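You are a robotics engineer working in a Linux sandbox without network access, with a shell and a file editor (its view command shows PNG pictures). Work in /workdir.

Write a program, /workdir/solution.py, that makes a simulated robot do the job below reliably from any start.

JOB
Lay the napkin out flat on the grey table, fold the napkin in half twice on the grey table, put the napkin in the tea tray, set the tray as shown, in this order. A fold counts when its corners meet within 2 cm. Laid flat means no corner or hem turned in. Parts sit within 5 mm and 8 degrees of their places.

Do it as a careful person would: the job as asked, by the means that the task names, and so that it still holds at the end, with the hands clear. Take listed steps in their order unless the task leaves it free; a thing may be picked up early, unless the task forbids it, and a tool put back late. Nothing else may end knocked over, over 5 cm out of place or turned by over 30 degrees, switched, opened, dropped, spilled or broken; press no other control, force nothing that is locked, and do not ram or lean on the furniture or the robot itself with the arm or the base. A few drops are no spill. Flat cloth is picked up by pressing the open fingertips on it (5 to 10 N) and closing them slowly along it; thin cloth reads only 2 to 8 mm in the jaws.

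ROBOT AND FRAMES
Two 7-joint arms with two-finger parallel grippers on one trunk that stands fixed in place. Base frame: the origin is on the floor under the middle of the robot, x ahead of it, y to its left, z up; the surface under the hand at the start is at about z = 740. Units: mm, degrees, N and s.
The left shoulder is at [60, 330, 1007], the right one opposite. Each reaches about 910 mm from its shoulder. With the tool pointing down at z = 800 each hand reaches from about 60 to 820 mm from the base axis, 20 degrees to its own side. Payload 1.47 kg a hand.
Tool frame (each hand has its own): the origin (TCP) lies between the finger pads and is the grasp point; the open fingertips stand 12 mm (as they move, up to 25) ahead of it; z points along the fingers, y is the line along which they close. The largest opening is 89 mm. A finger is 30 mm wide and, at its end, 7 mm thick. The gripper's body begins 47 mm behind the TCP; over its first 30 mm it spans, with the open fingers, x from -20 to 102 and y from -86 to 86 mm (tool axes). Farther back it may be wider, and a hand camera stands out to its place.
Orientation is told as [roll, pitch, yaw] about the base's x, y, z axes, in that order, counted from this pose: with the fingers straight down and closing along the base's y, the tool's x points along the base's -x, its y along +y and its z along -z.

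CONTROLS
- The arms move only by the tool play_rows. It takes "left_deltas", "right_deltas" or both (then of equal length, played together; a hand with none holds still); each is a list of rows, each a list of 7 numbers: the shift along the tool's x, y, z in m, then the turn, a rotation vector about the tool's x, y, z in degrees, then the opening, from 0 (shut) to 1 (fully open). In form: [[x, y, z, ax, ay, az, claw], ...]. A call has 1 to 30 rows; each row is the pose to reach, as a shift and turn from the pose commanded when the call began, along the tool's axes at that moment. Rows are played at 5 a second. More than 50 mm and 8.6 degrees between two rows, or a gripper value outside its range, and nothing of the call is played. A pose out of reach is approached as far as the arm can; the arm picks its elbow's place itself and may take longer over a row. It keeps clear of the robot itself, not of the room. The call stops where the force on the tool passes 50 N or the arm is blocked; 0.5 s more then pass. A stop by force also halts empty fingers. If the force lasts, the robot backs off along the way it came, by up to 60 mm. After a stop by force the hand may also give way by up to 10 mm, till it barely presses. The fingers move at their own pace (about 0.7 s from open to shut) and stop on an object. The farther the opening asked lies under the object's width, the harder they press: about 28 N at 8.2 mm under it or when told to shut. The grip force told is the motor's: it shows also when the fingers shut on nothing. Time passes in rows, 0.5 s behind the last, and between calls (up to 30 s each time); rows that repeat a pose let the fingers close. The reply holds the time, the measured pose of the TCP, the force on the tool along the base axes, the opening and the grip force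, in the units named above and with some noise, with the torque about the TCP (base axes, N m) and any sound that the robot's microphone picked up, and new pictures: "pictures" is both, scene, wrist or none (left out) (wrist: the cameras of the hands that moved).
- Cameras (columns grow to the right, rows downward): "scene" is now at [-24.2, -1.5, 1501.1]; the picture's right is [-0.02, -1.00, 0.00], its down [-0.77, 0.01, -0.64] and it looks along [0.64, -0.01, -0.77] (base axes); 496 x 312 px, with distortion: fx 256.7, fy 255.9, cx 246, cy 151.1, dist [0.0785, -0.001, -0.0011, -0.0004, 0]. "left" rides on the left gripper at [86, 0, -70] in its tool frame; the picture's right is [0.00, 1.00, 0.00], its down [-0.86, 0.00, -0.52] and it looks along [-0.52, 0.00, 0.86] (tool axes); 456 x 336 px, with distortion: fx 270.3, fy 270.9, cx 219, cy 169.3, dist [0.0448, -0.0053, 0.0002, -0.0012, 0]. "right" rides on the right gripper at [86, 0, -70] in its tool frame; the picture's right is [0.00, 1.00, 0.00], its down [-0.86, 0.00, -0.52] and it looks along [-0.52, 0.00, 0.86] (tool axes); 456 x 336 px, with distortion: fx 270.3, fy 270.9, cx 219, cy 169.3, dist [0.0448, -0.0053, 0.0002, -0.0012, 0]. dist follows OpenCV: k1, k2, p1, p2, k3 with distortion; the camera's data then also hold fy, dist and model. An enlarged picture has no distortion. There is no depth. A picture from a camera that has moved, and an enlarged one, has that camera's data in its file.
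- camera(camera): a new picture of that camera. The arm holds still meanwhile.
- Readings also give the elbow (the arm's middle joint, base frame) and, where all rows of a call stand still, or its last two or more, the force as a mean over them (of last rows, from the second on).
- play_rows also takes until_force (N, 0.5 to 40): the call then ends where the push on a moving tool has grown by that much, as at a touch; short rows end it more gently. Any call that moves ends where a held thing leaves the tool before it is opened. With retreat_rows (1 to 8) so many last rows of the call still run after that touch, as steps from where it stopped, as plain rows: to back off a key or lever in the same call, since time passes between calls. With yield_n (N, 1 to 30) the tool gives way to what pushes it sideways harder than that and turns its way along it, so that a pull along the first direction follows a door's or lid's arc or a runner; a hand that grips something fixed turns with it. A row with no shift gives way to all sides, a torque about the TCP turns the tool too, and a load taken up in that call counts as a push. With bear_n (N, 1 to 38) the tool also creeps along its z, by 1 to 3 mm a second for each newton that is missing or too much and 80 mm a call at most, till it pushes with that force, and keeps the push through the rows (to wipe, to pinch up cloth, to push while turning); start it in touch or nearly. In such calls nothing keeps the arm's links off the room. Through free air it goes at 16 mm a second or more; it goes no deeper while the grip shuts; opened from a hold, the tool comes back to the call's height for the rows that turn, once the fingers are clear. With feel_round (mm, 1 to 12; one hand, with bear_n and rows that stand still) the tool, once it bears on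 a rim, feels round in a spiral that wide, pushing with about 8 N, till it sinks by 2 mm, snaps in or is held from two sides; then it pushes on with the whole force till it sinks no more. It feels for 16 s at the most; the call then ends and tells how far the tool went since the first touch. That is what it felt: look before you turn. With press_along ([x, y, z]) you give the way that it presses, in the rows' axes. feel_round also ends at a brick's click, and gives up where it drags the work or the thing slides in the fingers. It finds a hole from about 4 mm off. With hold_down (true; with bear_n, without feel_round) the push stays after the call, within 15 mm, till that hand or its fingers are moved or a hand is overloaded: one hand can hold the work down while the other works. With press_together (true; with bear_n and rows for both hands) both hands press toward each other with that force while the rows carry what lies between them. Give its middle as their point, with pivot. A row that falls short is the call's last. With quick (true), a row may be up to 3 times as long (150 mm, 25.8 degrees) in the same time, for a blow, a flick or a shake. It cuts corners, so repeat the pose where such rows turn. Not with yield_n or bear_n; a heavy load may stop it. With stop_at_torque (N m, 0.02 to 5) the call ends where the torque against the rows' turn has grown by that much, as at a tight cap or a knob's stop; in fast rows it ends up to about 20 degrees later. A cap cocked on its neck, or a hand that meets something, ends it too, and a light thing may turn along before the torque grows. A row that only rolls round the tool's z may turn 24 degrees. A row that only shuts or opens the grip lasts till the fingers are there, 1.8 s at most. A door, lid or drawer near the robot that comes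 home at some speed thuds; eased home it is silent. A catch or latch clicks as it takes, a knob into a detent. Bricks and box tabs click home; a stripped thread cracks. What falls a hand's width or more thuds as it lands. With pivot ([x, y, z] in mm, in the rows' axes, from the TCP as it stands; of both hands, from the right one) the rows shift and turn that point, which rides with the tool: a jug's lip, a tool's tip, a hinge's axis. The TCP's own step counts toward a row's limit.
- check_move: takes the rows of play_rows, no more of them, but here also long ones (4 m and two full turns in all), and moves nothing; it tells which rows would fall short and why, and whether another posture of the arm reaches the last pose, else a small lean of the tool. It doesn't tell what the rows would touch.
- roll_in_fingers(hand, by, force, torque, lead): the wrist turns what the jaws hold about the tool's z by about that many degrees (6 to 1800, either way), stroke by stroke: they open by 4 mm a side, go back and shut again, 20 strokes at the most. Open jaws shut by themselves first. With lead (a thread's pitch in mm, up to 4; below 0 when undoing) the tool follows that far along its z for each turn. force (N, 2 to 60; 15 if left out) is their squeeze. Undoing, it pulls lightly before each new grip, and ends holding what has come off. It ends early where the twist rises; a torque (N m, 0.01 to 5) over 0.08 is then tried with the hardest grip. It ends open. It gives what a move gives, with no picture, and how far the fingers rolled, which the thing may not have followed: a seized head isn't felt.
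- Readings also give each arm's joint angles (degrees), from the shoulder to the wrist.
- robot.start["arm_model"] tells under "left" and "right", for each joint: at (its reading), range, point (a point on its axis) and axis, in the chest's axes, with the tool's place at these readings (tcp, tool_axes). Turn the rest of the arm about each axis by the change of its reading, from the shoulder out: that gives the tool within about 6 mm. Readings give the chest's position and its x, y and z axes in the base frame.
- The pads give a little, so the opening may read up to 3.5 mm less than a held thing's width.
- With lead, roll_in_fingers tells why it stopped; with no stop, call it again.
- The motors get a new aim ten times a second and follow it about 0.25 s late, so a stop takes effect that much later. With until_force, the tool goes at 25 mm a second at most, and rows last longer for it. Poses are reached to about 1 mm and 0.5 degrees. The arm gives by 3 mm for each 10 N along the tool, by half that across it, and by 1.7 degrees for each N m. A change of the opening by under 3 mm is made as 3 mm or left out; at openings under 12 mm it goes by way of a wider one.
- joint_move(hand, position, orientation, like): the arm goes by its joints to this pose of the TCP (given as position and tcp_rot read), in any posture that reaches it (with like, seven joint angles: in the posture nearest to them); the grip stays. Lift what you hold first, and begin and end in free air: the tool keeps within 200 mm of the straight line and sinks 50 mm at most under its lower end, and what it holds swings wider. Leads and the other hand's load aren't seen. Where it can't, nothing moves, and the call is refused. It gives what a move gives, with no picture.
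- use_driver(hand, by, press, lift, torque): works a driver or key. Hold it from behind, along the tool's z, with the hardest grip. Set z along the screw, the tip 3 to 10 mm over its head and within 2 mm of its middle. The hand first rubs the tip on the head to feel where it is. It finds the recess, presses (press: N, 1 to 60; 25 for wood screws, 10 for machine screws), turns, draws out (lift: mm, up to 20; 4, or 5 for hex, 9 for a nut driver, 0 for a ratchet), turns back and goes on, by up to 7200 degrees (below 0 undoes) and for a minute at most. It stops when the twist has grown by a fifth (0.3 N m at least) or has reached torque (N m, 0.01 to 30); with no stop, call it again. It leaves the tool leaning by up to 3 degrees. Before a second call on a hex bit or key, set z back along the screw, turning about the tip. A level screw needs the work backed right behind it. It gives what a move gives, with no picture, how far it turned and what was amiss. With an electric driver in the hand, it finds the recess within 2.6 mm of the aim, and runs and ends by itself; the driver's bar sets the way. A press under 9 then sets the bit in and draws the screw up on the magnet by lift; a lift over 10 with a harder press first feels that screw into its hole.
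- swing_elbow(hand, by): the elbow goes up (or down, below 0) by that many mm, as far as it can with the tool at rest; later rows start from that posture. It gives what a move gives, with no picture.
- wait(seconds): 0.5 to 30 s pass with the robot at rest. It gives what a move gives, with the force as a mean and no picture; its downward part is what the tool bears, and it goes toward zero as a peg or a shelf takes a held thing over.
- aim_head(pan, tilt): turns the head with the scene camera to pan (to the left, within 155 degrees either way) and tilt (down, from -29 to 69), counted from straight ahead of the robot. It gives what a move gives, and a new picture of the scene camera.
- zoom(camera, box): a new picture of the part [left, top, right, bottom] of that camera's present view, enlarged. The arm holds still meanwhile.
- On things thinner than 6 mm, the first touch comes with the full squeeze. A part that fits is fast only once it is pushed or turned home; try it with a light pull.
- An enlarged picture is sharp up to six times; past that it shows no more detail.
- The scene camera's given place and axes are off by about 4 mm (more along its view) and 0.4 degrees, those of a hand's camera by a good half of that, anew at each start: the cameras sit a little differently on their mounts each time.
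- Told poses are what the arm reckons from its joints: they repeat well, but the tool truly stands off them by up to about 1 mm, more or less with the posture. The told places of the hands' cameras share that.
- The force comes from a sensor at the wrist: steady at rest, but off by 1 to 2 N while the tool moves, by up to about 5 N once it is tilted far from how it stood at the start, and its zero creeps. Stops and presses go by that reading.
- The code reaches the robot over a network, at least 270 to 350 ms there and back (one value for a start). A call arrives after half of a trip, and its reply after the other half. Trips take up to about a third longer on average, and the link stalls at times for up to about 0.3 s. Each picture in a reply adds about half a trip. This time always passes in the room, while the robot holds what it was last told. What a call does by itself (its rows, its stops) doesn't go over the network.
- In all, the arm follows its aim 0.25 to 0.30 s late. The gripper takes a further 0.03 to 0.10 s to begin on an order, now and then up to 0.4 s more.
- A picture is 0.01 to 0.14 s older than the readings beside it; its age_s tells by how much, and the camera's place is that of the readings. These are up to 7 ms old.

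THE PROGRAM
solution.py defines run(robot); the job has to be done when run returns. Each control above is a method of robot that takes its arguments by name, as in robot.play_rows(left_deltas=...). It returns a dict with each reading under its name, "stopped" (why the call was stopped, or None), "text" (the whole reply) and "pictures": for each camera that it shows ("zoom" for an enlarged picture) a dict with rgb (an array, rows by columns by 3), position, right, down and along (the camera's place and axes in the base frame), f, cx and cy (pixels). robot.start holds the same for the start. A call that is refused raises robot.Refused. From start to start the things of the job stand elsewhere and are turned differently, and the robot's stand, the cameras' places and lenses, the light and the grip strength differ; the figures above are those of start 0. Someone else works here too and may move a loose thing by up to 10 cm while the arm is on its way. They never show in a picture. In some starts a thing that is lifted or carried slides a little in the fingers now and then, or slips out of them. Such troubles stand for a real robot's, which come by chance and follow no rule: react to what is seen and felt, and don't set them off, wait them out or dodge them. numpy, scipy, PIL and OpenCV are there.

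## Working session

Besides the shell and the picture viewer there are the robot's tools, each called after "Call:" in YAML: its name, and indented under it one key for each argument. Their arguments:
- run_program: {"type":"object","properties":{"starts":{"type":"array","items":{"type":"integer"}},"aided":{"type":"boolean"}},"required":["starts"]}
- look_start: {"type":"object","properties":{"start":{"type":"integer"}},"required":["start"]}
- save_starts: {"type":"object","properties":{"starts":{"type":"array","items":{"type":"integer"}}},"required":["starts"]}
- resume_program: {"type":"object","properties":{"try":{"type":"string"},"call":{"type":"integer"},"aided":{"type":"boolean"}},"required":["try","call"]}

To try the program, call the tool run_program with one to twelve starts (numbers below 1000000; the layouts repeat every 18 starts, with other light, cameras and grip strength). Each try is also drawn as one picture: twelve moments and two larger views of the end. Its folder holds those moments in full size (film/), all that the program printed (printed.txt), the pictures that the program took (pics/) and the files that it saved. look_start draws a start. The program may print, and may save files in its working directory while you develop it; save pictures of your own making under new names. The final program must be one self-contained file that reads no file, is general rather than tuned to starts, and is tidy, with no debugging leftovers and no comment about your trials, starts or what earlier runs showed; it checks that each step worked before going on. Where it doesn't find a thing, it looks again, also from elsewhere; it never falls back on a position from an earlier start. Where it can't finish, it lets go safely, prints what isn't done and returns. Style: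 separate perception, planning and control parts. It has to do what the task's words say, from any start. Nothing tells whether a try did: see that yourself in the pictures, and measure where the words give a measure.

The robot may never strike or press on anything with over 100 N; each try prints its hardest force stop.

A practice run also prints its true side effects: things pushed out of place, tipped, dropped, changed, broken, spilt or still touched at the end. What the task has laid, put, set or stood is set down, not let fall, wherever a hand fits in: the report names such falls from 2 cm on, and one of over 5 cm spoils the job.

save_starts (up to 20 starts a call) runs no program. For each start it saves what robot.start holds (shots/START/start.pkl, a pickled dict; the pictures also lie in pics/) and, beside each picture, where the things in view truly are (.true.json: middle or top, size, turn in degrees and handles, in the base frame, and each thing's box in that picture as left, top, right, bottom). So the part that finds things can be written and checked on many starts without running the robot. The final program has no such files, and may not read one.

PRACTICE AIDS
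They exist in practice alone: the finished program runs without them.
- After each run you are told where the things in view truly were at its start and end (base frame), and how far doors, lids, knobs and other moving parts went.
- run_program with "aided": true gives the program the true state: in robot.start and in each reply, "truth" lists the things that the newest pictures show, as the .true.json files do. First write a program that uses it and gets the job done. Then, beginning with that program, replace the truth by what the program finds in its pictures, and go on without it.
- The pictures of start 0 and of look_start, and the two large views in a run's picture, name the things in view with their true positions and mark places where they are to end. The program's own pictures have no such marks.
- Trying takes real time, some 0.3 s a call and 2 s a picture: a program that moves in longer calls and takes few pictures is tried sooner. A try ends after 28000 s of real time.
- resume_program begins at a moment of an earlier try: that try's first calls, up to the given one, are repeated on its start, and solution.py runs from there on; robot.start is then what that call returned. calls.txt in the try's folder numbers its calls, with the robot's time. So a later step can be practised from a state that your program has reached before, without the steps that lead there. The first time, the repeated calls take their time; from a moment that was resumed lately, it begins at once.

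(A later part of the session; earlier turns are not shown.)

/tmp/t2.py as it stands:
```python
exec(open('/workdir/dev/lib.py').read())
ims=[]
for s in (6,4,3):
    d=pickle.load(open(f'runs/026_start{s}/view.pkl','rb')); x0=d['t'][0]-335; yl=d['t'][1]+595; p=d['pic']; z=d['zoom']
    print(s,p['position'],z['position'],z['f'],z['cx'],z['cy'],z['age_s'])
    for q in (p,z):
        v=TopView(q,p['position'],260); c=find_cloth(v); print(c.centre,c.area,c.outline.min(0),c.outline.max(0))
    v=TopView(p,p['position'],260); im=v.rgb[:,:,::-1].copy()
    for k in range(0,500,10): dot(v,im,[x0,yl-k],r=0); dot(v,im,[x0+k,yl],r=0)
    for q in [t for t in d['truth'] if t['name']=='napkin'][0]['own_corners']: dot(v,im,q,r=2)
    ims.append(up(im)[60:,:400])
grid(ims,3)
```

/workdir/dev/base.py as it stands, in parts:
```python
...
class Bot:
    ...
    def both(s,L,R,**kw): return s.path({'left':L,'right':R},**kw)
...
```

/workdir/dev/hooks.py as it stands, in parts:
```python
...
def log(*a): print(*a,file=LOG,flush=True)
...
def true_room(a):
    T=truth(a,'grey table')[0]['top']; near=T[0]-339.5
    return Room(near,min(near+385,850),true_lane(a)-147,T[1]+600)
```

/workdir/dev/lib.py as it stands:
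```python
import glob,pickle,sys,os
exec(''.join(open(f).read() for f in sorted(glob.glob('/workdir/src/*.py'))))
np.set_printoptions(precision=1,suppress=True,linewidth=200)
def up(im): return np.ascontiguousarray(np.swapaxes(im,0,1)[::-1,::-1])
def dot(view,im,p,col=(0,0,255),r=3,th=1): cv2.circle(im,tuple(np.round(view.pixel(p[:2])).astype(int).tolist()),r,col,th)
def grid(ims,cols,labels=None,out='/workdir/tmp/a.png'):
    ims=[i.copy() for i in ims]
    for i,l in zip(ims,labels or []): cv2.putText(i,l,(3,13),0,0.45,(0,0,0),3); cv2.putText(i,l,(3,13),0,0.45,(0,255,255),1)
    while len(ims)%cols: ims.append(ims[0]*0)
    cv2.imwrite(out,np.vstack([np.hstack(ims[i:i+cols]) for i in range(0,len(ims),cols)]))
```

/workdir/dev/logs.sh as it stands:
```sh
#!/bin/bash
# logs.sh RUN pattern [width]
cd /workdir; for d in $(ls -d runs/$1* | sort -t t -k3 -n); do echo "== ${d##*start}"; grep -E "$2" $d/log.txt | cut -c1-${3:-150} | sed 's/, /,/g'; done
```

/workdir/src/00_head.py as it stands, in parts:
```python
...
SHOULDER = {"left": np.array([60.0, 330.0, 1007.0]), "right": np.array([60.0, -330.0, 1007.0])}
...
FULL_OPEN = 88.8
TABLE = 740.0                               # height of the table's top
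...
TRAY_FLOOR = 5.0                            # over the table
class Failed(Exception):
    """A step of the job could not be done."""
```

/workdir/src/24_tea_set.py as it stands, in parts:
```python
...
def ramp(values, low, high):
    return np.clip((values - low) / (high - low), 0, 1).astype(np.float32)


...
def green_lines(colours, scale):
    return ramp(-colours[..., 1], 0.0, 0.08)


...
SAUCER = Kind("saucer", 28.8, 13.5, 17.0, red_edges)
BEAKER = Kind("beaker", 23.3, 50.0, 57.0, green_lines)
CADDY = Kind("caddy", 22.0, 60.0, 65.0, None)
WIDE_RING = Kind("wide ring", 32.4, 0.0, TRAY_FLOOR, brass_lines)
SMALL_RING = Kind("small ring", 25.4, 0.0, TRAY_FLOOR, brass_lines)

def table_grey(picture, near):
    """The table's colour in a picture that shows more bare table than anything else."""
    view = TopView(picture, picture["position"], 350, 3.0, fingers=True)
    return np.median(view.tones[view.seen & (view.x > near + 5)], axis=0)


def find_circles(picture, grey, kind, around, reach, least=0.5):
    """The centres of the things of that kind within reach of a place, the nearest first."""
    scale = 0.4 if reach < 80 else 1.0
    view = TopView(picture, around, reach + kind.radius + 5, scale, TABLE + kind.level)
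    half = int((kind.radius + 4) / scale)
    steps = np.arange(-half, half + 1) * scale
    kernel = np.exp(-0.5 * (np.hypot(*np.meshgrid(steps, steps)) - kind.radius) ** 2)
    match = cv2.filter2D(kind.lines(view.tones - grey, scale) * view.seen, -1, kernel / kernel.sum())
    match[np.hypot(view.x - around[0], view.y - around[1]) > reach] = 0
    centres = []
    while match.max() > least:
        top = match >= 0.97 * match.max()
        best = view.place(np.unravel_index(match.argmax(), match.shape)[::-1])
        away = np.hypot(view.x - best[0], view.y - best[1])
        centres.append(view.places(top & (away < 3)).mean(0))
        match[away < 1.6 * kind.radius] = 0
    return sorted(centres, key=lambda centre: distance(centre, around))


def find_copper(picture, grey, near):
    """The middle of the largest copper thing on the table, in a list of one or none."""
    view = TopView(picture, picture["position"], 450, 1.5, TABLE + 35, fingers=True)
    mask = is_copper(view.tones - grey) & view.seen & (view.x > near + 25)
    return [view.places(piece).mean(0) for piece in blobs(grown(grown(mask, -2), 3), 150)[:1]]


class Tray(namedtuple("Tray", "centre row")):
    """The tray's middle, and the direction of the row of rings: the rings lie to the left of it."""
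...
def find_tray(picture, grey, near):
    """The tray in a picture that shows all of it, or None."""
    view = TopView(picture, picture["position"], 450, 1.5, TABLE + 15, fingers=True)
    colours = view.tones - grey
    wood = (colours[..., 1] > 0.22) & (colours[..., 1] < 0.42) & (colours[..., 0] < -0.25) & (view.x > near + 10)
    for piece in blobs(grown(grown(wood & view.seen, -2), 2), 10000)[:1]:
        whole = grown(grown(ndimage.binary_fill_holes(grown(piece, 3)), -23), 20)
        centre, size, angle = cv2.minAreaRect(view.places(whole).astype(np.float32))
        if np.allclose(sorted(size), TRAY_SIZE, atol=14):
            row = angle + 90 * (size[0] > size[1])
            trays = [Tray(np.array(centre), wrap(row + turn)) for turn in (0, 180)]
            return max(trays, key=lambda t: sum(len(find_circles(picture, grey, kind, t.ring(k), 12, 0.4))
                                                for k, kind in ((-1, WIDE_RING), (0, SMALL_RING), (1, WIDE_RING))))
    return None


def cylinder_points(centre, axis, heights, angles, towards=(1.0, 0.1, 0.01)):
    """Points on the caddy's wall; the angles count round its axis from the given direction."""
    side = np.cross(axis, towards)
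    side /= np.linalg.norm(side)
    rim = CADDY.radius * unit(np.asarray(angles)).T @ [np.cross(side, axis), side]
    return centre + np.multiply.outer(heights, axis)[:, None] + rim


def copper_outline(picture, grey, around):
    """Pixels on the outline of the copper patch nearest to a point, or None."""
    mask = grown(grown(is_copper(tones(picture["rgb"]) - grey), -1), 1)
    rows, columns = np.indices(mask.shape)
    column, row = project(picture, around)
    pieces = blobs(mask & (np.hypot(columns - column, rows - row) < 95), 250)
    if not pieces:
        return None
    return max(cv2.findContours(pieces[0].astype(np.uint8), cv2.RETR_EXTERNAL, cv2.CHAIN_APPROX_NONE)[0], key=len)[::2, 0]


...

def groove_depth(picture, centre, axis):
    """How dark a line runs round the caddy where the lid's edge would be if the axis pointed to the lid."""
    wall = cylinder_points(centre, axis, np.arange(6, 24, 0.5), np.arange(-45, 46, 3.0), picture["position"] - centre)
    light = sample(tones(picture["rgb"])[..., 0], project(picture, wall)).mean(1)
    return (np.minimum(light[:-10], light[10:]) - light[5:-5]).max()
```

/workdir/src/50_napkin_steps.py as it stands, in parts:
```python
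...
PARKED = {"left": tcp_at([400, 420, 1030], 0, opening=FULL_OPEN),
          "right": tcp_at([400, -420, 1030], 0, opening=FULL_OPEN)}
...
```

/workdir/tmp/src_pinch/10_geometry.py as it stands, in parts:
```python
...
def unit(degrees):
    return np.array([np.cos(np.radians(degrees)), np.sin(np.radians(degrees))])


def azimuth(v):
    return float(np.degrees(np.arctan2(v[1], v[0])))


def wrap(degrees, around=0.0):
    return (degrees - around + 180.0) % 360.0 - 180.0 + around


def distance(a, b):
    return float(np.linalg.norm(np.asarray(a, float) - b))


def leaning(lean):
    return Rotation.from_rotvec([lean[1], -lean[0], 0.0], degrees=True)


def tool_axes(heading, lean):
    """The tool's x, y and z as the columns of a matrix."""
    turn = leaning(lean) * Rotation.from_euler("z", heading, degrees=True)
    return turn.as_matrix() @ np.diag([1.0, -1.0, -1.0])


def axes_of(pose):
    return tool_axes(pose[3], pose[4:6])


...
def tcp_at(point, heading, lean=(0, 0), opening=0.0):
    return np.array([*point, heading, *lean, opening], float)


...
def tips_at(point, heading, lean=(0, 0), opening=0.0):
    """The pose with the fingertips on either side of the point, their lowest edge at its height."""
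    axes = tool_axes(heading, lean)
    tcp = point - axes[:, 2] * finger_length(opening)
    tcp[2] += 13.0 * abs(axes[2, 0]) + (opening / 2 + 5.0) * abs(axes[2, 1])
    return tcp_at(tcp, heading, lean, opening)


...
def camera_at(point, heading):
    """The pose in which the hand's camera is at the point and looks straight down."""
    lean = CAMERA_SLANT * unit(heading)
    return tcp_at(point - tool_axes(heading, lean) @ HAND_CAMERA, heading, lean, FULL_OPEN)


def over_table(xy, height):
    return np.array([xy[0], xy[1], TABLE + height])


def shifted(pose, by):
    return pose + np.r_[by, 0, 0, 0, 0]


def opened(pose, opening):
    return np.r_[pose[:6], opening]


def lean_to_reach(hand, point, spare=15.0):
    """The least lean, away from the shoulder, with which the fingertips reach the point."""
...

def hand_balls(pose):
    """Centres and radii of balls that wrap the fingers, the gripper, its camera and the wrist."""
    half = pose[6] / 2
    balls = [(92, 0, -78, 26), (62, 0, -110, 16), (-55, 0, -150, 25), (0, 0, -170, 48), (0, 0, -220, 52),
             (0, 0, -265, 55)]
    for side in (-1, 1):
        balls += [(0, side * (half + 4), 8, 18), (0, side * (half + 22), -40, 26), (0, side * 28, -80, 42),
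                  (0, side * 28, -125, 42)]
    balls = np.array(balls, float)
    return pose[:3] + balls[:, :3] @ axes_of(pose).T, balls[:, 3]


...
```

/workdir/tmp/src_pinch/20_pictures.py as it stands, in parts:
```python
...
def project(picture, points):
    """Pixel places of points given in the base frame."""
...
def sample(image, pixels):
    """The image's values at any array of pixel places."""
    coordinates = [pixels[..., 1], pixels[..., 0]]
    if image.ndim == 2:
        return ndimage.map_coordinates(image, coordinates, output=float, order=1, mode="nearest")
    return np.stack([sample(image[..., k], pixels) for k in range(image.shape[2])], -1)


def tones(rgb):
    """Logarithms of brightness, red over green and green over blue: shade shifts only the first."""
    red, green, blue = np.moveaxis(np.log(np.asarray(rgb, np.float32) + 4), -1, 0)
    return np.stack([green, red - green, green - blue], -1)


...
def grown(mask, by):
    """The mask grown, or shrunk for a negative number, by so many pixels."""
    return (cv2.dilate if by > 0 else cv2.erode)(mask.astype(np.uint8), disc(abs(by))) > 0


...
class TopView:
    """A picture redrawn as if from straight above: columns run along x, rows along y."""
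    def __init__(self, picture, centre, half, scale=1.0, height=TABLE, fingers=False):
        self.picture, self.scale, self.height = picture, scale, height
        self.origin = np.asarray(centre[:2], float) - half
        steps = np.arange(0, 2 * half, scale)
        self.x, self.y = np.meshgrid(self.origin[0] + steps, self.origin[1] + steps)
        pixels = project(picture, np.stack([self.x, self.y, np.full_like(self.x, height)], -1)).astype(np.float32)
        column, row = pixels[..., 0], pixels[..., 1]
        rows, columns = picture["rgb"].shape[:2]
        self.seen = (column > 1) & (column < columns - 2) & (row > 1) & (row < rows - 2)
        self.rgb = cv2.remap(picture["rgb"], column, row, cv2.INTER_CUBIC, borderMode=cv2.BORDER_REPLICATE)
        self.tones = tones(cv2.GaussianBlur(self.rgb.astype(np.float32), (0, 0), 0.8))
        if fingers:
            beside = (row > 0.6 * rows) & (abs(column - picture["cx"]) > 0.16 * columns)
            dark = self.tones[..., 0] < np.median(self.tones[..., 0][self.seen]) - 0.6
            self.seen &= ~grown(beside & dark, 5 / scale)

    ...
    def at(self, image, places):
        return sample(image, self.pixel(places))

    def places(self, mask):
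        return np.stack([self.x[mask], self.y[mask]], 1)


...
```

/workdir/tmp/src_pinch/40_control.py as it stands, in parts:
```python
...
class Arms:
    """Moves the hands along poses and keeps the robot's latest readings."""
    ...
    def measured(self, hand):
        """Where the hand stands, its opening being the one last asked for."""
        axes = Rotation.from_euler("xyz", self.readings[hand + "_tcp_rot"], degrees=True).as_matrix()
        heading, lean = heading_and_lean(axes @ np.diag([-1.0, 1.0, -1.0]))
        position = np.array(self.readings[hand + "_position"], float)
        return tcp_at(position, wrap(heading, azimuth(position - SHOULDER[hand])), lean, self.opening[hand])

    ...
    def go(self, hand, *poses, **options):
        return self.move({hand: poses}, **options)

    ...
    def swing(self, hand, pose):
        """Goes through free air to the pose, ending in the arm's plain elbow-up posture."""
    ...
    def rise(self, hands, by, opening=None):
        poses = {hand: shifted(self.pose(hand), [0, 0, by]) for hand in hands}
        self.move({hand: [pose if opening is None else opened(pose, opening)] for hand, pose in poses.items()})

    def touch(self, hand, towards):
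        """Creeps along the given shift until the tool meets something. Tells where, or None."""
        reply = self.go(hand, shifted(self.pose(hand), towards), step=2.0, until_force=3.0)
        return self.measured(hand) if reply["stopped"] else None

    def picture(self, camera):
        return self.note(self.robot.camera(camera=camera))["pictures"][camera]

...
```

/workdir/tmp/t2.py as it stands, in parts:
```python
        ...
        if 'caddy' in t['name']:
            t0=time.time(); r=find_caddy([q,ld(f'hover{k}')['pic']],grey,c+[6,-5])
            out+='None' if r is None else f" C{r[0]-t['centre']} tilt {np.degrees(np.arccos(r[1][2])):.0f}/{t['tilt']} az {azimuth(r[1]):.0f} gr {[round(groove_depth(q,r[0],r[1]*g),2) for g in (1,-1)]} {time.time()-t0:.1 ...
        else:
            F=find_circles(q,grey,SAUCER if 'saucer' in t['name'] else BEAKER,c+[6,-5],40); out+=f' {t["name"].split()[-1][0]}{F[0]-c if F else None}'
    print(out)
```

View /workdir/tmp/a.png

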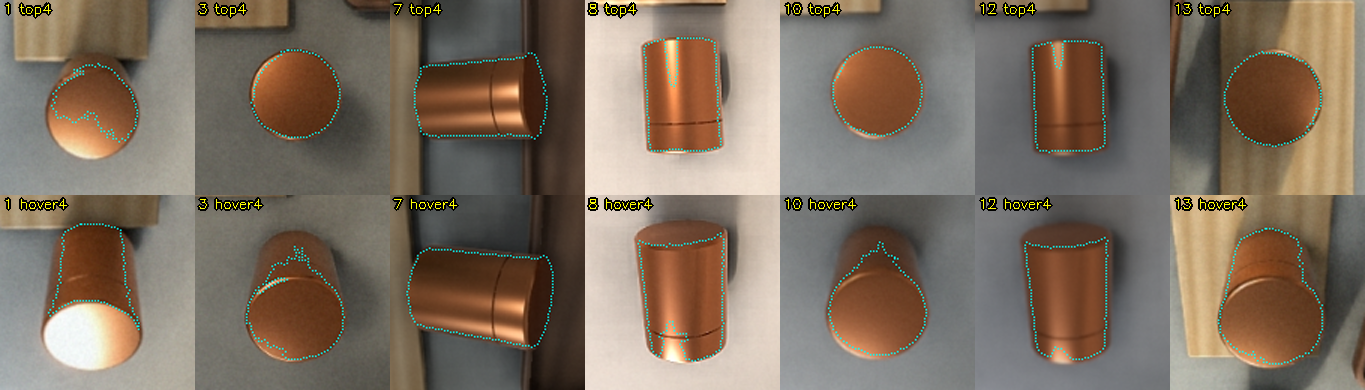

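```bash
cd /workdir && python3 - <<'E'
s=open('src/24_tea_set.py').read()
a=s.index('def copper_outline'); b=s.index('def groove_depth')
s=s[:a]+'''def outline_contrast(picture, colours, points, gap):
    """How clearly a warm thing ends along the outline of the points, from 0 to 1."""
    hull = cv2.convexHull(project(picture, points).astype(np.float32))[:, 0]
    sides = np.roll(hull, -1, 0) - hull
    lengths = np.linalg.norm(sides, axis=1)
    outward = sides[:, ::-1] * [1, -1] / lengths[:, None]
    pixels = hull + np.multiply.outer(np.linspace(0.1, 0.9, 5), sides)
    step = sample(colours, pixels - gap * outward) - sample(colours, pixels + gap * outward)
    return np.average(np.tanh(3 * (step[..., 1] + step[..., 2]) + abs(step[..., 0])).mean(0), weights=lengths)


def find_caddy(pictures, around):
    """The caddy's middle and its axis, pointing to the lid, from pictures taken at different places. Or None."""
    def misfit(pose, images, gap):
        axis = leaning(pose[3:]).apply([0, 0, 1])
        rims = cylinder_points(pose[:3], axis, [-29.3, 29.3], np.arange(0, 360, 12.0)).reshape(-1, 3)
        afloat = max(abs(rims[:, 2].min() - TABLE - 4) - 6, 0)
        return 0.01 * afloat - np.mean([outline_contrast(*pair, rims, gap) for pair in zip(pictures, images)])

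    poses = [np.r_[over_table(around, 32), lean] for lean in [(0, 0)] + [80 * unit(turn) for turn in (0, 45, 90, 135)]]
    for gap, keep in ((8.0, 3), (4.0, 2), (1.5, 1)):
        images = [cv2.GaussianBlur(tones(picture["rgb"]), (0, 0), gap / 2) for picture in pictures]
        simplex = np.vstack([np.zeros(5), np.diag([1, 1, 1, 2, 2]) * gap])
        fits = sorted((optimize.minimize(misfit, pose, (images, gap), "Nelder-Mead",
                                         options=dict(initial_simplex=pose + simplex, xatol=gap / 15, fatol=1))
                       for pose in poses), key=lambda fit: fit.fun)[:keep]
        poses = [fit.x for fit in fits]
    if fits[0].fun > -0.45:
        return None
    centre, axis = poses[0][:3], leaning(poses[0][3:]).apply([0, 0, 1])
    global Q; Q=fits[0].fun
    if abs(axis[2]) > 0.7:
        return centre, axis * np.sign(axis[2])
    return centre, max((axis, -axis), key=lambda way: sum(groove_depth(p, centre, way) for p in pictures))


'''+s[b:]
s=s.replace('''    return ramp(-colours[..., 1], 0.0, 0.08)''','''    warmth = np.minimum(colours[..., 1], 0.06).astype(np.float32)
    return ramp(cv2.GaussianBlur(warmth, (0, 0), 4.0 / scale) - warmth, 0.01, 0.04)''')
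s=s.replace("view = TopView(picture, around, reach + kind.radius + 5, scale, TABLE + kind.level)","view = TopView(picture, around, reach + kind.radius + 5, scale, TABLE + kind.level, fingers=reach > 80)")
open('src/24_tea_set.py','w').write(s)
t=open('tmp/t2.py').read().replace("['pic']],grey,c+[6,-5])","['pic']],c+[12,-10])").replace("{time.time()-t0:.1f}s","{time.time()-t0:.1f}s {Q:.2f}")
t=t.replace("""out+=f' {t["name"].split()[-1][0]}{F[0]-c if F else None}'""","""out+=f' {t["name"].split()[-1][0]}{len(F)}'""").replace("    out+='\\n    '\n","")
open('tmp/t2.py','w').write(t)
E
python3 tmp/t2.py | cut -c1-220
```

```text
 0 tray [-0.5  1. ] 0.1 s[2] b[2, 1] c[12] s1 b1 s1 b1 C[-1.  -0.   0.1] tilt 2/0 az 103 gr [(0.0), (-0.0)] 0.3s -0.89
 1 tray [0.5 0.6] -0.0 s[2] b[1, 1] c[17] s1 b1 s1 b1 C[-2.  -1.4  1. ] tilt 13/14 az -92 gr [(-0.0), (-0.0)] 0.4s -0.79
 2 tray [1.1 1.9] -0.4 s[1] b[1] c[14] s1 b1 s1 b1 C[-0.5 -0.5 -2.5] tilt 3/0 az 85 gr [(-0.06), (-0.0)] 0.4s -0.83
 3 tray [3.2 3. ] -0.4 s[4, 1] b[3, 4] c[2] s1 b1 s1 b1 C[ 1.5  0.1 -0.3] tilt 2/0 az 95 gr [(-0.01), (0.0)] 0.5s -0.93
 7 tray [-1.2  2.8] 0.0 s[3, 3] b[2, 7] c[3] s1 b1 s1 b1 C[-2.3 -1.7 -0.1] tilt 65/66 az 3 gr [(0.38), (-0.0)] 0.4s -0.90
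 8 tray [-0.6 -0.1] -0.0 s[1, 3] b[1, 1] c[8] b1 s1 b1 C[ 0.5  0.5 -1. ] tilt 88/90 az -87 gr [(0.43), (-0.0)] 0.4s -0.93
10 tray [5.1 3.6] -0.6 s[5] b[4, 5] c[4] s1 b1 s1 b1 C[ 0.2  2.3 -0.7] tilt 1/0 az 60 gr [(-0.03), (-0.0)] 0.5s -0.91
12 tray [0.7 3. ] -0.2 s[3] b[3, 3] c[9] s1 b1 s1 b1 C[-1.4 -0.7 -1.4] tilt 89/90 az -88 gr [(0.18), (-0.0)] 0.4s -0.91
13 tray [-1.8 -2.6] 0.3 s[4] b[3, 3] c[8] s1 b1 s1 b1 C[ 0.6 -0.6  0. ] tilt 2/0 az 95 gr [(-0.02), (-0.0)] 0.4s -0.61
15 tray [ 0.3 -1.2] 0.1 s[1] b[2, 3] c[8] s1 b1 s1 b1 C[ 2.6 -1.9  0.6] tilt 2/0 az 100 gr [(-0.04), (-0.0)] 0.4s -0.89
16 tray [-0.9 -1.2] -0.6 s[2, 5] b[3, 3] c[7] s1 b1 s1 b1 C[-1.  -3.3 -0.9] tilt 89/90 az -97 gr [(0.26), (-0.0)] 0.4s -0.95
17 tray [ 0.9 -1. ] -0.3 s[3] b[3, 3] c[8] s1 b1 s1 b1 C[ 0.9  0.6 -1.3] tilt 88/90 az -85 gr [(0.36), (0.0)] 0.4s -0.92
```

```bash
cd /workdir && python3 - <<'E'
s=open('src/20_pictures.py').read()
s=s.replace("""            dark = self.tones[..., 0] < np.median(self.tones[..., 0][self.seen]) - 0.6
            self.seen &= ~grown(beside & dark, 5 / scale)""","""            black = (self.tones[..., 0] < np.median(self.tones[..., 0][self.seen]) - 0.6) & (self.tones[..., 1] < 0.25)
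            self.seen &= ~grown(beside & black, 5 / scale)""")
open('src/20_pictures.py','w').write(s)
s=open('src/24_tea_set.py').read()
s=s.replace("    global Q; Q=fits[0].fun\n","")
s=s.replace("""            trays = [Tray(np.array(centre), wrap(row + turn)) for turn in (0, 180)]
""","""            trays = [Tray(np.array(centre), (row + 90) % 180 + turn) for turn in (-90, 90)]
""")
s=s.replace('''def find_caddy(pictures, around):
    """The caddy's middle and its axis, pointing to the lid, from pictures taken at different places. Or None."""''','''def find_caddy(pictures, around):
    """The caddy as a Part, its axis pointing to the lid, from pictures taken at different places. Or None."""''')
s=s.replace("""        return centre, axis * np.sign(axis[2])
    return centre, max((axis, -axis), key=lambda way: sum(groove_depth(p, centre, way) for p in pictures))""","""        return Part(centre, axis * np.sign(axis[2]))
    return Part(centre, max((axis, -axis), key=lambda way: sum(groove_depth(p, centre, way) for p in pictures)))""")
s=s.replace('''def table_grey(''','''class Part(namedtuple("Part", "centre axis", defaults=[(0.0, 0.0, 1.0)])):
    @property
    def place(self):
        return self.centre[:2]

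    @property
    def tilt(self):
        return float(np.degrees(np.arccos(np.clip(self.axis[2], -1, 1))))


def table_grey(''')
s=s.replace('''def cylinder_points(''','''def ground_heights(picture, grey, places):
    """How high the bare table, the pale board or the dark tray stands at each place."""
    colours = sample(tones(picture["rgb"]), project(picture, np.insert(places, 2, TABLE + 9, axis=-1))) - grey
    return 9.0 * (colours[..., 1] > 0.1) + 9.0 * (colours[..., 1] > 0.25)


def cylinder_points(''')
open('src/24_tea_set.py','w').write(s)
s=open('src/10_geometry.py').read()
s=s.replace('''def hand_balls(''','''def arm_span(hand, pose):
    """How far the wrist is from the shoulder: the arm works well between 250 and 620."""
    along = axes_of(pose)[:, 2]
    wrist = pose[:3] - 247 * along - SHOULDER[hand]
    aside = np.linalg.norm(np.cross(wrist, along))
    return float(np.hypot(wrist @ along, aside - 76))


def hand_balls(''')
open('src/10_geometry.py','w').write(s)
E
cat > src/32_tea_plan.py <<'E'
# ----------------------------------------------------------------------------
# Planning: the tea set
# ----------------------------------------------------------------------------

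def strain(pose):
    """By how much a pose of the right hand lies outside the arm's easy range."""
    return max(abs(arm_span("right", pose) - 435) - 165, 0)


def headings_at(place):
    """The headings that the right hand can take at a place, the most natural first."""
    return azimuth(place - SHOULDER["right"][:2]) + np.array(sorted(range(-130, 131, 10), key=abs))


def view_from_above(place):
    poses = [camera_at(over_table(place, 250), heading) for heading in headings_at(place)]
    return min(poses, key=strain)


def holding(kind, place, height, heading, lean):
    """The hand round an upright part, its fingertips at that height and leaning forward by lean."""
    tips = over_table(place + 12 * np.tan(np.radians(lean)) * unit(heading), height)
    return tips_at(tips, heading, lean * unit(heading), 2 * kind.radius)


def grasp_heading(kind, place, lean, others, ground):
    """The heading that keeps the fingers off the other parts, with even ground under both."""
    def cost(heading):
        ahead, across = unit(heading), unit(heading + 90)
        reach = np.multiply.outer(np.linspace(-1, 1, 15) * (kind.radius + 36), across)
        crowding = sum(max(58 - np.linalg.norm(place + reach - other, axis=1).min(), 0) for other in others)
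        tips = [place + side * (kind.radius + 11) * across + np.outer([-14, 0, 14], ahead) for side in (-1, 1)]
        under = ground(np.array(tips)).max(1) * (kind is SAUCER)
        return crowding + np.ptp(under) + 0.3 * under.max() + strain(holding(kind, place, 10, heading, lean))

    return min(headings_at(place), key=cost)
E
cat > src/52_tray_steps.py <<'E'
# ----------------------------------------------------------------------------
# Steps: the tea set
# ----------------------------------------------------------------------------

SETTING = ((SAUCER, 1), (SAUCER, -1), (BEAKER, 1), (BEAKER, -1), (CADDY, 0))  # parts and their rings, in order
GRIP_HEIGHT = 32.0   # of the fingertips over the table, on a beaker or the caddy
CARRY_HEIGHT = 80.0  # of a carried part's foot
ON_PLACE = 2.6       # how far off its place a part may be seen


class TrayWork:
    """Finds the tray and sets the parts on it, with the right hand."""

    def __init__(self, arms, room):
        self.arms, self.room = arms, room
        self.grey = self.tray = None
        self.parts = {}                  # for each kind, where such parts were last seen
        self.camera_error = np.zeros(2)  # along the picture's right and down

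    def picture(self):
        picture = self.arms.picture("right")
        return {**picture, "position": picture["position"] - self.camera_error @ [picture["right"], picture["down"]]}

    def survey(self, wanted, name):
        """Looks over the table, from one place after another, until wanted gives something."""
        near = self.room.near
        for y in (-300, -520, -80, 140):
            self.arms.swing("right", camera_at(over_table([near + 140, y], 520), azimuth([300, y + 300]) * 0.8))
            picture = self.picture()
            self.grey = table_grey(picture, near) if self.grey is None else self.grey
            self.tray = find_tray(picture, self.grey, near) or self.tray
            self.parts = {kind: [place for place in find_circles(picture, self.grey, kind, picture["position"][:2], 420)
                                 if place[0] > near] for kind in (SAUCER, BEAKER)}
            self.parts[CADDY] = find_copper(picture, self.grey, near)
            found = wanted()
            if found:
                return found
        raise Failed(f"no {name} is to be seen")

    def find_tray(self):
        self.tray = None
        return self.survey(lambda: self.tray, "tray")

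    def loose(self, kind, ring):
        """The parts of that kind that are not on another ring, the nearest to this one first."""
        taken = [self.tray.ring(k) for other, k in SETTING[:SETTING.index((kind, ring))] if other is kind]
        return sorted((place for place in self.parts[kind] if all(distance(place, t) > 20 for t in taken)),
                      key=lambda place: distance(place, self.tray.ring(ring)))

    def calibrate(self):
        """Sees the small ring with the hand turned two ways: the difference tells how the camera sits."""
        ring, seen, axes = self.find_tray().ring(0), [], []
        for turn in (-25, 65):
            self.arms.go("right", camera_at(over_table(ring, 250), headings_at(ring)[0] + turn))
            picture = self.picture()
            seen += find_circles(picture, self.grey, SMALL_RING, ring, 15)[:1]
            axes.append(np.array([picture["right"][:2], picture["down"][:2]]))
        if len(seen) < 2 or distance(*seen) > 12:
            raise Failed("the small ring is not where the tray was seen")
        self.camera_error += np.linalg.solve((axes[0] - axes[1]).T, seen[0] - seen[1])

    def locate(self, kind, place):
        """Looks closely at the part near a place. Gives the part and the picture from above it."""
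        for _ in range(2):
            pose = view_from_above(place)
            self.arms.go("right", pose)
            picture = self.picture()
            if kind is CADDY:
                self.arms.go("right", tcp_at(over_table(place, 140), pose[3], pose[4:6] * 0.1 + lean_to_reach(
                    "right", over_table(place, 120)), FULL_OPEN))
                part = find_caddy([picture, self.picture()], place)
            else:
                part = next(map(Part, find_circles(picture, self.grey, kind, place, 45)), None)
            if part is None:
                break
            if distance(part.place, place) < 20:
                return part, picture
            place = part.place
        raise Failed(f"the {kind.name} is not where it was seen")

    def shut_on(self, kind, pose):
        width = 2 * kind.radius
        self.arms.go("right", *[opened(pose, width + change) for change in (10, 4, -2, -9, -9, -9)])
        if not -5 < self.arms.width("right") - width < 4:
            raise Failed(f"the {kind.name} is not in the fingers")

    def pick(self, kind, place, heading, lean):
        """Takes an upright part. Gives the most by which its foot may lie under the fingertips."""
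        def above(height):
            return opened(holding(kind, place, height, heading, lean), 2 * kind.radius + 16)

        self.arms.go("right", above(110), above(24 if kind is SAUCER else 74))
        met = self.arms.creep("right", above(-8 if kind is SAUCER else GRIP_HEIGHT))
        pose = self.arms.pose("right")
        if kind is SAUCER and met and pose[2] < above(10)[2]:
            pose = shifted(self.arms.measured("right"), [0, 0, 5.5])
        elif met:
            raise Failed(f"a finger met something beside the {kind.name}")
        self.shut_on(kind, pose)
        return pose[2] - above(0)[2]

    def set_down(self, kind, pose):
        """Lowers the held part towards the pose until it rests, and lets go of it."""
        if not self.arms.creep("right", pose):
            raise Failed(f"the {kind.name} met no ground")
        pose = self.arms.measured("right")
        self.arms.go("right", *[opened(pose, 2 * kind.radius + change) for change in (-2, 3, 9, 9)])
        back = -55 * axes_of(pose)[:, 2] if np.hypot(*pose[4:6]) > 25 else np.zeros(3)
        pose = opened(shifted(pose, back), 2 * kind.radius + 9)
        self.arms.go("right", pose, shifted(pose, [0, 0, TABLE + 130 - pose[2]]), step=25)

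    def stand_up(self, caddy):
        """Takes the fallen caddy from its lid's side and stands it on the free table. Tells where."""
        def grasp(point, heading, lean, opening):
            return tcp_at(point - 12 * tool_axes(heading, lean * unit(heading))[:, 2], heading, lean * unit(heading), opening)

        heading, lean, width = azimuth(caddy.axis), -min(caddy.tilt, 30), 2 * CADDY.radius
        point = caddy.centre + 6 * caddy.axis
        pose = grasp(point, heading, lean, width + 18)
        back = -axes_of(pose)[:, 2]
        self.arms.go("right", shifted(pose, 45 * back + [0, 0, 70]), shifted(pose, 45 * back))
        if self.arms.creep("right", pose):
            raise Failed("a finger met something beside the caddy")
        self.shut_on(CADDY, pose)
        spot = np.array([self.room.near + 150, max(self.room.right + 60, 40)])
        facing, lifted = headings_at(spot)[0], grasp(point + [0, 0, 70], heading, lean, width - 9)
        high, low, down = (grasp(over_table(spot, height), facing, lean + caddy.tilt, width - 9) for height in (100, 48, 24))
        self.arms.go("right", lifted, high, low, step=35, turn=6)
        self.set_down(CADDY, down)
        return spot

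    def carry_to_ring(self, kind, part, picture, ring):
        """Takes an upright part to its ring and sets it down there. Tells the place that was aimed at."""
        goal, facing = self.tray.ring(ring), (self.tray.row + 90) % 180 - 90
        lean = 1.15 * np.linalg.norm(lean_to_reach("right", over_table(goal, CARRY_HEIGHT + GRIP_HEIGHT)))
        others = [place for places in self.parts.values() for place in places if distance(place, part.place) > 35]
        heading = facing if distance(part.place, goal) < 20 else grasp_heading(
            kind, part.place, lean, others, lambda places: ground_heights(picture, self.grey, places))
        depth = self.pick(kind, part.place, heading, lean)

        def held(place, foot, heading=facing):
            return opened(holding(kind, place, foot + depth, heading, lean), 2 * kind.radius - 9)

        self.arms.go("right", held(part.place, CARRY_HEIGHT, heading), held(goal, CARRY_HEIGHT), step=35, turn=7)
        under = {SAUCER: WIDE_RING, BEAKER: SAUCER._replace(level=TRAY_FLOOR + SAUCER.height), CADDY: SMALL_RING}[kind]
        for _ in range(2):
            seen = find_circles(self.picture(), self.grey, under, goal, 25, 0.4)
            if seen:
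                self.arms.go("right", held(seen[0], CARRY_HEIGHT), held(seen[0], 22), step=30)
                self.set_down(kind, held(seen[0], -14))
                return seen[0]
            self.find_tray()
        raise Failed(f"the place for the {kind.name} is not to be seen")

    def set_part(self, kind, ring):
        """Brings a part to its ring, and corrects it until it is seen to sit there."""
        place, goal = self.survey(lambda: self.loose(kind, ring), kind.name)[0], None
        for _ in range(5):
            part, picture = self.locate(kind, place)
            if part.tilt > 8:
                place = self.stand_up(part)
            elif goal is not None and distance(part.place, goal) < ON_PLACE:
                return
            else:
                place = goal = self.carry_to_ring(kind, part, picture, ring)
        raise Failed(f"the {kind.name} does not sit in its place")
E
python3 - <<'E'
s=open('/workdir/src/40_control.py').read()
s=s.replace('''    def touch(self, hand, towards):
        """Creeps along the given shift until the tool meets something. Tells where, or None."""
        reply = self.go(hand, shifted(self.pose(hand), towards), step=2.0, until_force=3.0)
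        return self.measured(hand) if reply["stopped"] else None
''','''    def creep(self, hand, pose):
        """Goes slowly to the pose. Tells whether the tool met something on the way and stopped there."""
        stopped = self.go(hand, pose, step=2.5, until_force=3.0)["stopped"]
        if stopped and "left the tool" in stopped:
            raise Failed("what was held has slipped out")
        return bool(stopped)
''')
open('/workdir/src/40_control.py','w').write(s)
E
cat >> dev/hooks.py <<'E'
def parts(a):
    T=a.readings.get('truth',[]); tr=[t for t in T if t['name']=='tea tray' and 'centre' in t]
    return [(t['name'].split()[-1][0],[int(v) for v in t['centre']],t['tilt']) for t in T if t['name'] in('red saucer','green tea beaker','copper tea caddy')]
def traced(cls,name,fmt=lambda r:''):
    f=getattr(cls,name)
    def g(s,*a,**k):
        r=f(s,*a,**k); log(name,'n',s.arms.n,'t',s.arms.readings['time'],*[x.name for x in a if isinstance(x,Kind)],fmt(r),'w',s.arms.width('right')); return r
    setattr(cls,name,g)
traced(TrayWork,'locate',lambda r:f'{r[0].centre} {r[0].tilt:.0f}')
traced(TrayWork,'pick',lambda r:round(r,1)); traced(TrayWork,'carry_to_ring',str); traced(TrayWork,'stand_up'); traced(TrayWork,'set_part'); traced(TrayWork,'survey',str)
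_pic=Arms.picture
def pic(s,c):
    p=_pic(s,c); pickle.dump(dict(pic=p,truth=s.readings.get('truth')),open(f'pic_{s.n:03d}.pkl','wb')); return p
Arms.picture=pic
E
cat > dev/e1.py <<'E'
@guarded
def run(robot):
    a=Arms(robot); room=true_room(a); a.swing('left',PARKED['left']); w=TrayWork(a,room)
    w.calibrate(); log('cal',w.camera_error)
    for kind,k in SETTING:
        for i in range(3):
            try: w.set_part(kind,k); break
            except Failed as e:
                log('FAIL',a.n,e); a.go('right',opened(a.pose('right'),80)); a.rise(['right'],90)
    w.find_tray()
    tr=[t for t in a.readings['truth'] if t['name']=='tea tray' and 'centre' in t][0]; T=Tray(np.array(tr['centre'][:2]),tr['yaw']+90)
    log('END',[(n,round(min(distance(c[:2],T.ring(k)) for k in (-1,0,1)),1),c[2],t) for n,c,t in parts(a)])
E
bash dev/mk.sh
```

```text
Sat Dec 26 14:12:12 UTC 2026
```

Call:
run_program:
  starts: [19,20,21,25,26,35]
  aided: true

```text
start 19: the program ran to its end; ended at 249 s after 135 calls; force stops 0; side effects: none; picture: runs/038_start19/film.png
truly, at the start (base frame, mm): napkin middle [562.0, 254.0, 758.0], its own corners [[488.0, 256.0, 741.0], [553.0, 337.0, 747.0], [694.0, 296.0, 741.0], [535.0, 155.0, 741.0]], 33% lying open; grey table top [700.0, -185.0, 740.0], turned 90.0 degrees; tea tray top [642.0, -423.0, 745.0], turned -92.0 degrees; tea tray middle [644.0, -373.0, 749.0], turned -92.0 degrees; red saucer middle [444.0, -207.0, 756.0], turned -89.0 degrees; green tea beaker middle [446.0, -354.0, 774.0], turned -89.0 degrees; red saucer middle [445.0, -282.0, 756.0], turned -89.0 degrees; green tea beaker middle [447.0, -422.0, 774.0], turned -89.0 degrees; copper tea caddy middle [456.0, -545.0, 774.0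], turned 178.0 degrees; cup board middle [446.0, -346.0, 744.0], turned -89.0 degrees
truly, at the end (base frame, mm): napkin middle [562.0, 254.0, 758.0], its own corners [[488.0, 256.0, 741.0], [553.0, 337.0, 747.0], [694.0, 296.0, 741.0], [535.0, 155.0, 741.0]], 33% lying open; grey table top [700.0, -185.0, 740.0], turned 90.0 degrees; tea tray top [642.0, -423.0, 745.0], turned -92.0 degrees; tea tray middle [644.0, -373.0, 749.0], turned -92.0 degrees; red saucer middle [573.0, -263.0, 752.0], turned -109.0 degrees; green tea beaker middle [720.0, -268.0, 779.0], turned -87.0 degrees; red saucer middle [719.0, -268.0, 752.0], turned -149.0 degrees; green tea beaker middle [446.0, -427.0, 774.0], turned -86.0 degrees; copper tea caddy middle [647.0, -266.0, 775.0], turned -102.0 degrees; cup board middle [446.0, -347.0, 744.0], turned -89.0 degrees

start 20: the program ran to its end; ended at 191 s after 94 calls; force stops 0; side effects: none; picture: runs/038_start20/film.png
truly, at the start (base frame, mm): napkin middle [491.0, 306.0, 759.0], its own corners [[437.0, 329.0, 741.0], [508.0, 400.0, 746.0], [609.0, 294.0, 745.0], [447.0, 232.0, 743.0]], 34% lying open; grey table top [650.0, -185.0, 740.0], turned 90.0 degrees; tea tray top [599.0, -429.0, 745.0], turned -93.0 degrees; tea tray middle [602.0, -379.0, 749.0], turned -93.0 degrees; red saucer middle [407.0, -182.0, 755.0], turned -28.0 degrees; green tea beaker middle [392.0, -368.0, 774.0], turned -90.0 degrees; red saucer middle [392.0, -296.0, 756.0], turned -90.0 degrees; green tea beaker middle [401.0, -592.0, 765.0], turned -126.0 degrees; copper tea caddy middle [392.0, -504.0, 779.0], turned -90.0 degrees; cup board middle [392.0, -360.0, 744.0], turned -90.0 degrees
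truly, at the end (base frame, mm): napkin middle [491.0, 306.0, 759.0], its own corners [[437.0, 329.0, 741.0], [508.0, 400.0, 746.0], [609.0, 294.0, 745.0], [447.0, 232.0, 743.0]], 34% lying open; grey table top [650.0, -185.0, 740.0], turned 90.0 degrees; tea tray top [599.0, -429.0, 745.0], turned -93.0 degrees; tea tray middle [602.0, -379.0, 749.0], turned -93.0 degrees; red saucer middle [680.0, -276.0, 752.0], turned -97.0 degrees; green tea beaker middle [680.0, -278.0, 779.0], turned -79.0 degrees; red saucer middle [534.0, -268.0, 752.0], turned -177.0 degrees; green tea beaker middle [535.0, -269.0, 779.0], turned -92.0 degrees; copper tea caddy middle [606.0, -272.0, 775.0], turned -66.0 degrees
EXC

start 21: the program ran to its end; ended at 233 s after 116 calls; force stops 0; side effects: none; picture: runs/038_start21/film.png
truly, at the start (base frame, mm): napkin middle [423.0, 373.0, 759.0], its own corners [[384.0, 388.0, 741.0], [456.0, 447.0, 746.0], [547.0, 358.0, 755.0], [359.0, 281.0, 741.0]], 33% lying open; grey table top [600.0, -85.0, 740.0], turned 90.0 degrees; tea tray top [528.0, -315.0, 745.0], turned -90.0 degrees; tea tray middle [528.0, -265.0, 749.0], turned -90.0 degrees; red saucer middle [530.0, -32.0, 747.0], turned -64.0 degrees; green tea beaker middle [342.0, -268.0, 774.0], turned -90.0 degrees; red saucer middle [342.0, -196.0, 756.0], turned -90.0 degrees; green tea beaker middle [360.0, -370.0, 774.0], turned 72.0 degrees; copper tea caddy middle [386.0, -475.0, 770.0], turned 126.0 degrees; cup board middle [342.0, -260.0, 744.0], turned -90.0 degrees; tea tray leaflet middle [793.0, 39.0, 873.0], turned -94.0 degrees
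truly, at the end (base frame, mm): napkin middle [423.0, 373.0, 759.0], its own corners [[384.0, 388.0, 741.0], [456.0, 447.0, 746.0], [547.0, 358.0, 755.0], [359.0, 281.0, 741.0]], 33% lying open; grey table top [600.0, -85.0, 740.0], turned 90.0 degrees; tea tray top [526.0, -317.0, 745.0], turned -90.0 degrees; tea tray middle [526.0, -267.0, 749.0], turned -90.0 degrees; red saucer middle [597.0, -160.0, 752.0], turned -101.0 degrees; green tea beaker middle [598.0, -161.0, 779.0], turned -145.0 degrees; red saucer middle [452.0, -161.0, 752.0], turned -145.0 degrees; green tea beaker middle [451.0, -162.0, 779.0], turned 79.0 degrees; copper tea caddy middle [524.0, -160.0, 777.0], turned 156.0 degrees
EXC

start 25: the program ran to its end; ended at 237 s after 117 calls; force stops 0; side effects: none; picture: runs/038_start25/film.png
truly, at the start (base frame, mm): napkin middle [511.0, 256.0, 761.0], its own corners [[458.0, 283.0, 741.0], [546.0, 337.0, 746.0], [605.0, 231.0, 767.0], [462.0, 174.0, 742.0]], 33% lying open; grey table top [650.0, -235.0, 740.0], turned 90.0 degrees; tea tray top [607.0, -469.0, 745.0], turned -90.0 degrees; tea tray middle [607.0, -419.0, 749.0], turned -90.0 degrees; red saucer middle [392.0, -270.0, 756.0], turned -90.0 degrees; green tea beaker middle [415.0, -419.0, 774.0], turned -19.0 degrees; red saucer middle [392.0, -346.0, 756.0], turned -90.0 degrees; green tea beaker middle [417.0, -639.0, 765.0], turned -41.0 degrees; copper tea caddy middle [469.0, -495.0, 771.0], turned 71.0 degrees; tea tray leaflet middle [864.0, -162.0, 873.0], turned -91.0 degrees; cup board middle [392.0, -410.0, 744.0], turned -90.0 degrees
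truly, at the end (base frame, mm): napkin middle [511.0, 256.0, 761.0], its own corners [[458.0, 283.0, 741.0], [546.0, 337.0, 746.0], [605.0, 231.0, 767.0], [462.0, 174.0, 742.0]], 33% lying open; grey table top [650.0, -235.0, 740.0], turned 90.0 degrees; tea tray top [607.0, -469.0, 745.0], turned -90.0 degrees; tea tray middle [607.0, -419.0, 749.0], turned -90.0 degrees; red saucer middle [534.0, -312.0, 752.0], turned -110.0 degrees; green tea beaker middle [535.0, -312.0, 779.0], turned -12.0 degrees; red saucer middle [680.0, -312.0, 752.0], turned -156.0 degrees; green tea beaker middle [682.0, -312.0, 779.0], turned 0.0 degrees; copper tea caddy middle [607.0, -311.0, 775.0], turned 45.0 degrees
EXC

start 26: the program ran to its end; ended at 219 s after 105 calls; force stops 0; side effects: none; picture: runs/038_start26/film.png
truly, at the start (base frame, mm): napkin middle [606.0, 389.0, 758.0], its own corners [[557.0, 414.0, 741.0], [623.0, 482.0, 755.0], [736.0, 383.0, 741.0], [553.0, 331.0, 741.0]], 33% lying open; grey table top [800.0, -85.0, 740.0], turned 90.0 degrees; tea tray top [740.0, -330.0, 745.0], turned -95.0 degrees; tea tray middle [744.0, -280.0, 749.0], turned -95.0 degrees; red saucer middle [606.0, -27.0, 747.0], turned 66.0 degrees; green tea beaker middle [542.0, -281.0, 774.0], turned -89.0 degrees; red saucer middle [542.0, -209.0, 756.0], turned -89.0 degrees; green tea beaker middle [543.0, -349.0, 774.0], turned -89.0 degrees; copper tea caddy middle [557.0, -503.0, 762.0], turned -177.0 degrees; cup board middle [542.0, -273.0, 744.0], turned -89.0 degrees
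truly, at the end (base frame, mm): napkin middle [606.0, 389.0, 758.0], its own corners [[557.0, 414.0, 741.0], [623.0, 482.0, 755.0], [736.0, 383.0, 741.0], [553.0, 331.0, 741.0]], 33% lying open; grey table top [800.0, -85.0, 740.0], turned 90.0 degrees; tea tray top [740.0, -330.0, 745.0], turned -95.0 degrees; tea tray middle [744.0, -280.0, 749.0], turned -95.0 degrees; red saucer middle [826.0, -180.0, 752.0], turned 32.0 degrees; green tea beaker middle [828.0, -181.0, 779.0], turned -159.0 degrees; red saucer middle [681.0, -168.0, 752.0], turned -148.0 degrees; green tea beaker middle [681.0, -169.0, 779.0], turned -92.0 degrees; copper tea caddy middle [752.0, -174.0, 775.0], turned -140.0 degrees
EXC

start 35: the program ran to its end; ended at 245 s after 116 calls; force stops 0; side effects: none; picture: runs/038_start35/film.png
truly, at the start (base frame, mm): napkin middle [499.0, 337.0, 754.0], its own corners [[442.0, 355.0, 741.0], [552.0, 410.0, 742.0], [627.0, 275.0, 741.0], [453.0, 267.0, 749.0]], 38% lying open; grey table top [600.0, -135.0, 740.0], turned 90.0 degrees; tea tray top [562.0, -386.0, 745.0], turned -89.0 degrees; tea tray middle [562.0, -336.0, 749.0], turned -89.0 degrees; red saucer middle [348.0, -123.0, 753.0], turned -103.0 degrees; green tea beaker middle [342.0, -318.0, 774.0], turned -90.0 degrees; red saucer middle [342.0, -246.0, 756.0], turned -90.0 degrees; green tea beaker middle [342.0, -386.0, 774.0], turned -90.0 degrees; copper tea caddy middle [366.0, -539.0, 762.0], turned 5.0 degrees; cup board middle [342.0, -310.0, 744.0], turned -90.0 degrees; tea tray leaflet middle [813.0, -79.0, 873.0], turned -86.0 degrees
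truly, at the end (base frame, mm): napkin middle [499.0, 337.0, 754.0], its own corners [[442.0, 355.0, 741.0], [552.0, 410.0, 742.0], [627.0, 275.0, 741.0], [453.0, 267.0, 749.0]], 38% lying open; grey table top [600.0, -135.0, 740.0], turned 90.0 degrees; tea tray top [562.0, -386.0, 745.0], turned -89.0 degrees; tea tray middle [562.0, -336.0, 749.0], turned -89.0 degrees; red saucer middle [487.0, -228.0, 752.0], turned -179.0 degrees; green tea beaker middle [630.0, -227.0, 781.0], turned -153.0 degrees; red saucer middle [629.0, -227.0, 754.0], turned -147.0 degrees; green tea beaker middle [486.0, -227.0, 779.0], turned -104.0 degrees; copper tea caddy middle [559.0, -227.0, 775.0], turned 9.0 degrees
EXC
```

```bash
cd /workdir; bash dev/logs.sh 036 'FAIL|END|cal|Error|Refused|NOTE|STOP|stand' 150
```

```text
ls: cannot access 'runs/036*': No such file or directory
```

```bash
cd /workdir && bash dev/logs.sh 038 'FAIL|END|^cal|Error|Failed:|Refused|NOTE|stand' 150; grep -E "FAIL|pick|locate|carry|STOP" runs/038_start19/log.txt | cut -c1-130 | tail -32 | head -24
```

```text
== 19
cal [ 2.7 -2.2]
FAIL 43 a finger met something beside the beaker
FAIL 52 a finger met something beside the beaker
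FAIL 78 no beaker is to be seen
FAIL 89 no beaker is to be seen
FAIL 100 no beaker is to be seen
stand_up n 116 t 216.3  w 52.9
END [('s',0.9,752,0),('b',1.8,779,0),('s',2.8,752,0),('b',207.5,774,0),('c',0.7,775,0)]
== 20
cal [-0.1  0.6]
<run_path>.Failed: no tray is to be seen
== 21
cal [-2.2 -1.2]
<run_path>.Failed: no tray is to be seen
== 25
cal [ 0.8 -1.3]
FAIL 44 the beaker is not in the fingers
stand_up n 92 t 195.3  w 53.6
<run_path>.Failed: no tray is to be seen
== 26
cal [-0.7  0.1]
stand_up n 80 t 175.7  w 53.2
<run_path>.Failed: no tray is to be seen
== 35
cal [-0.6 -3.5]
stand_up n 91 t 201.7  w 52.9
<run_path>.Failed: no tray is to be seen
locate n 11 t 20.6 saucer [ 445.2 -282.4] 0 w 88.8
pick n 14 t 30.2 saucer 10.6 w 58.0
carry_to_ring n 20 t 42.4 saucer [ 718.3 -268.1] w 67.2
locate n 22 t 44.2 saucer [ 719.8 -268. ] 0 w 88.8
locate n 26 t 50.4 saucer [ 443.9 -206.5] 0 w 88.8
pick n 29 t 59.8 saucer 10.3 w 58.0
carry_to_ring n 35 t 70.9 saucer [ 572.8 -262.9] w 66.7
locate n 37 t 72.7 saucer [ 573.7 -262.7] 0 w 88.8
locate n 41 t 78.9 beaker [ 446.7 -355. ] 0 w 88.8
FAIL 43 a finger met something beside the beaker
locate n 50 t 94.4 beaker [ 447.  -355.1] 0 w 88.3
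FAIL 52 a finger met something beside the beaker
locate n 59 t 110.1 beaker [ 446.7 -354.8] 0 w 88.8
pick n 62 t 120.3 beaker 31.2 w 48.1
carry_to_ring n 68 t 132.0 beaker [ 720.8 -268.2] w 55.7
locate n 70 t 134.4 beaker [ 720.  -268.7] 0 w 88.3
FAIL 78 no beaker is to be seen
FAIL 89 no beaker is to be seen
FAIL 100 no beaker is to be seen
locate n 109 t 194.6 caddy [ 456.  -545.7  772.8] 13 w 88.3
locate n 120 t 220.4 caddy [509.7  39.3 768.2] 2 w 88.8
pick n 123 t 229.6 caddy 31.1 w 43.2
carry_to_ring n 129 t 241.2 caddy [ 645.2 -265.5] w 52.9
locate n 133 t 245.1 caddy [ 647.3 -266.4  775.6] 1 w 88.8
```

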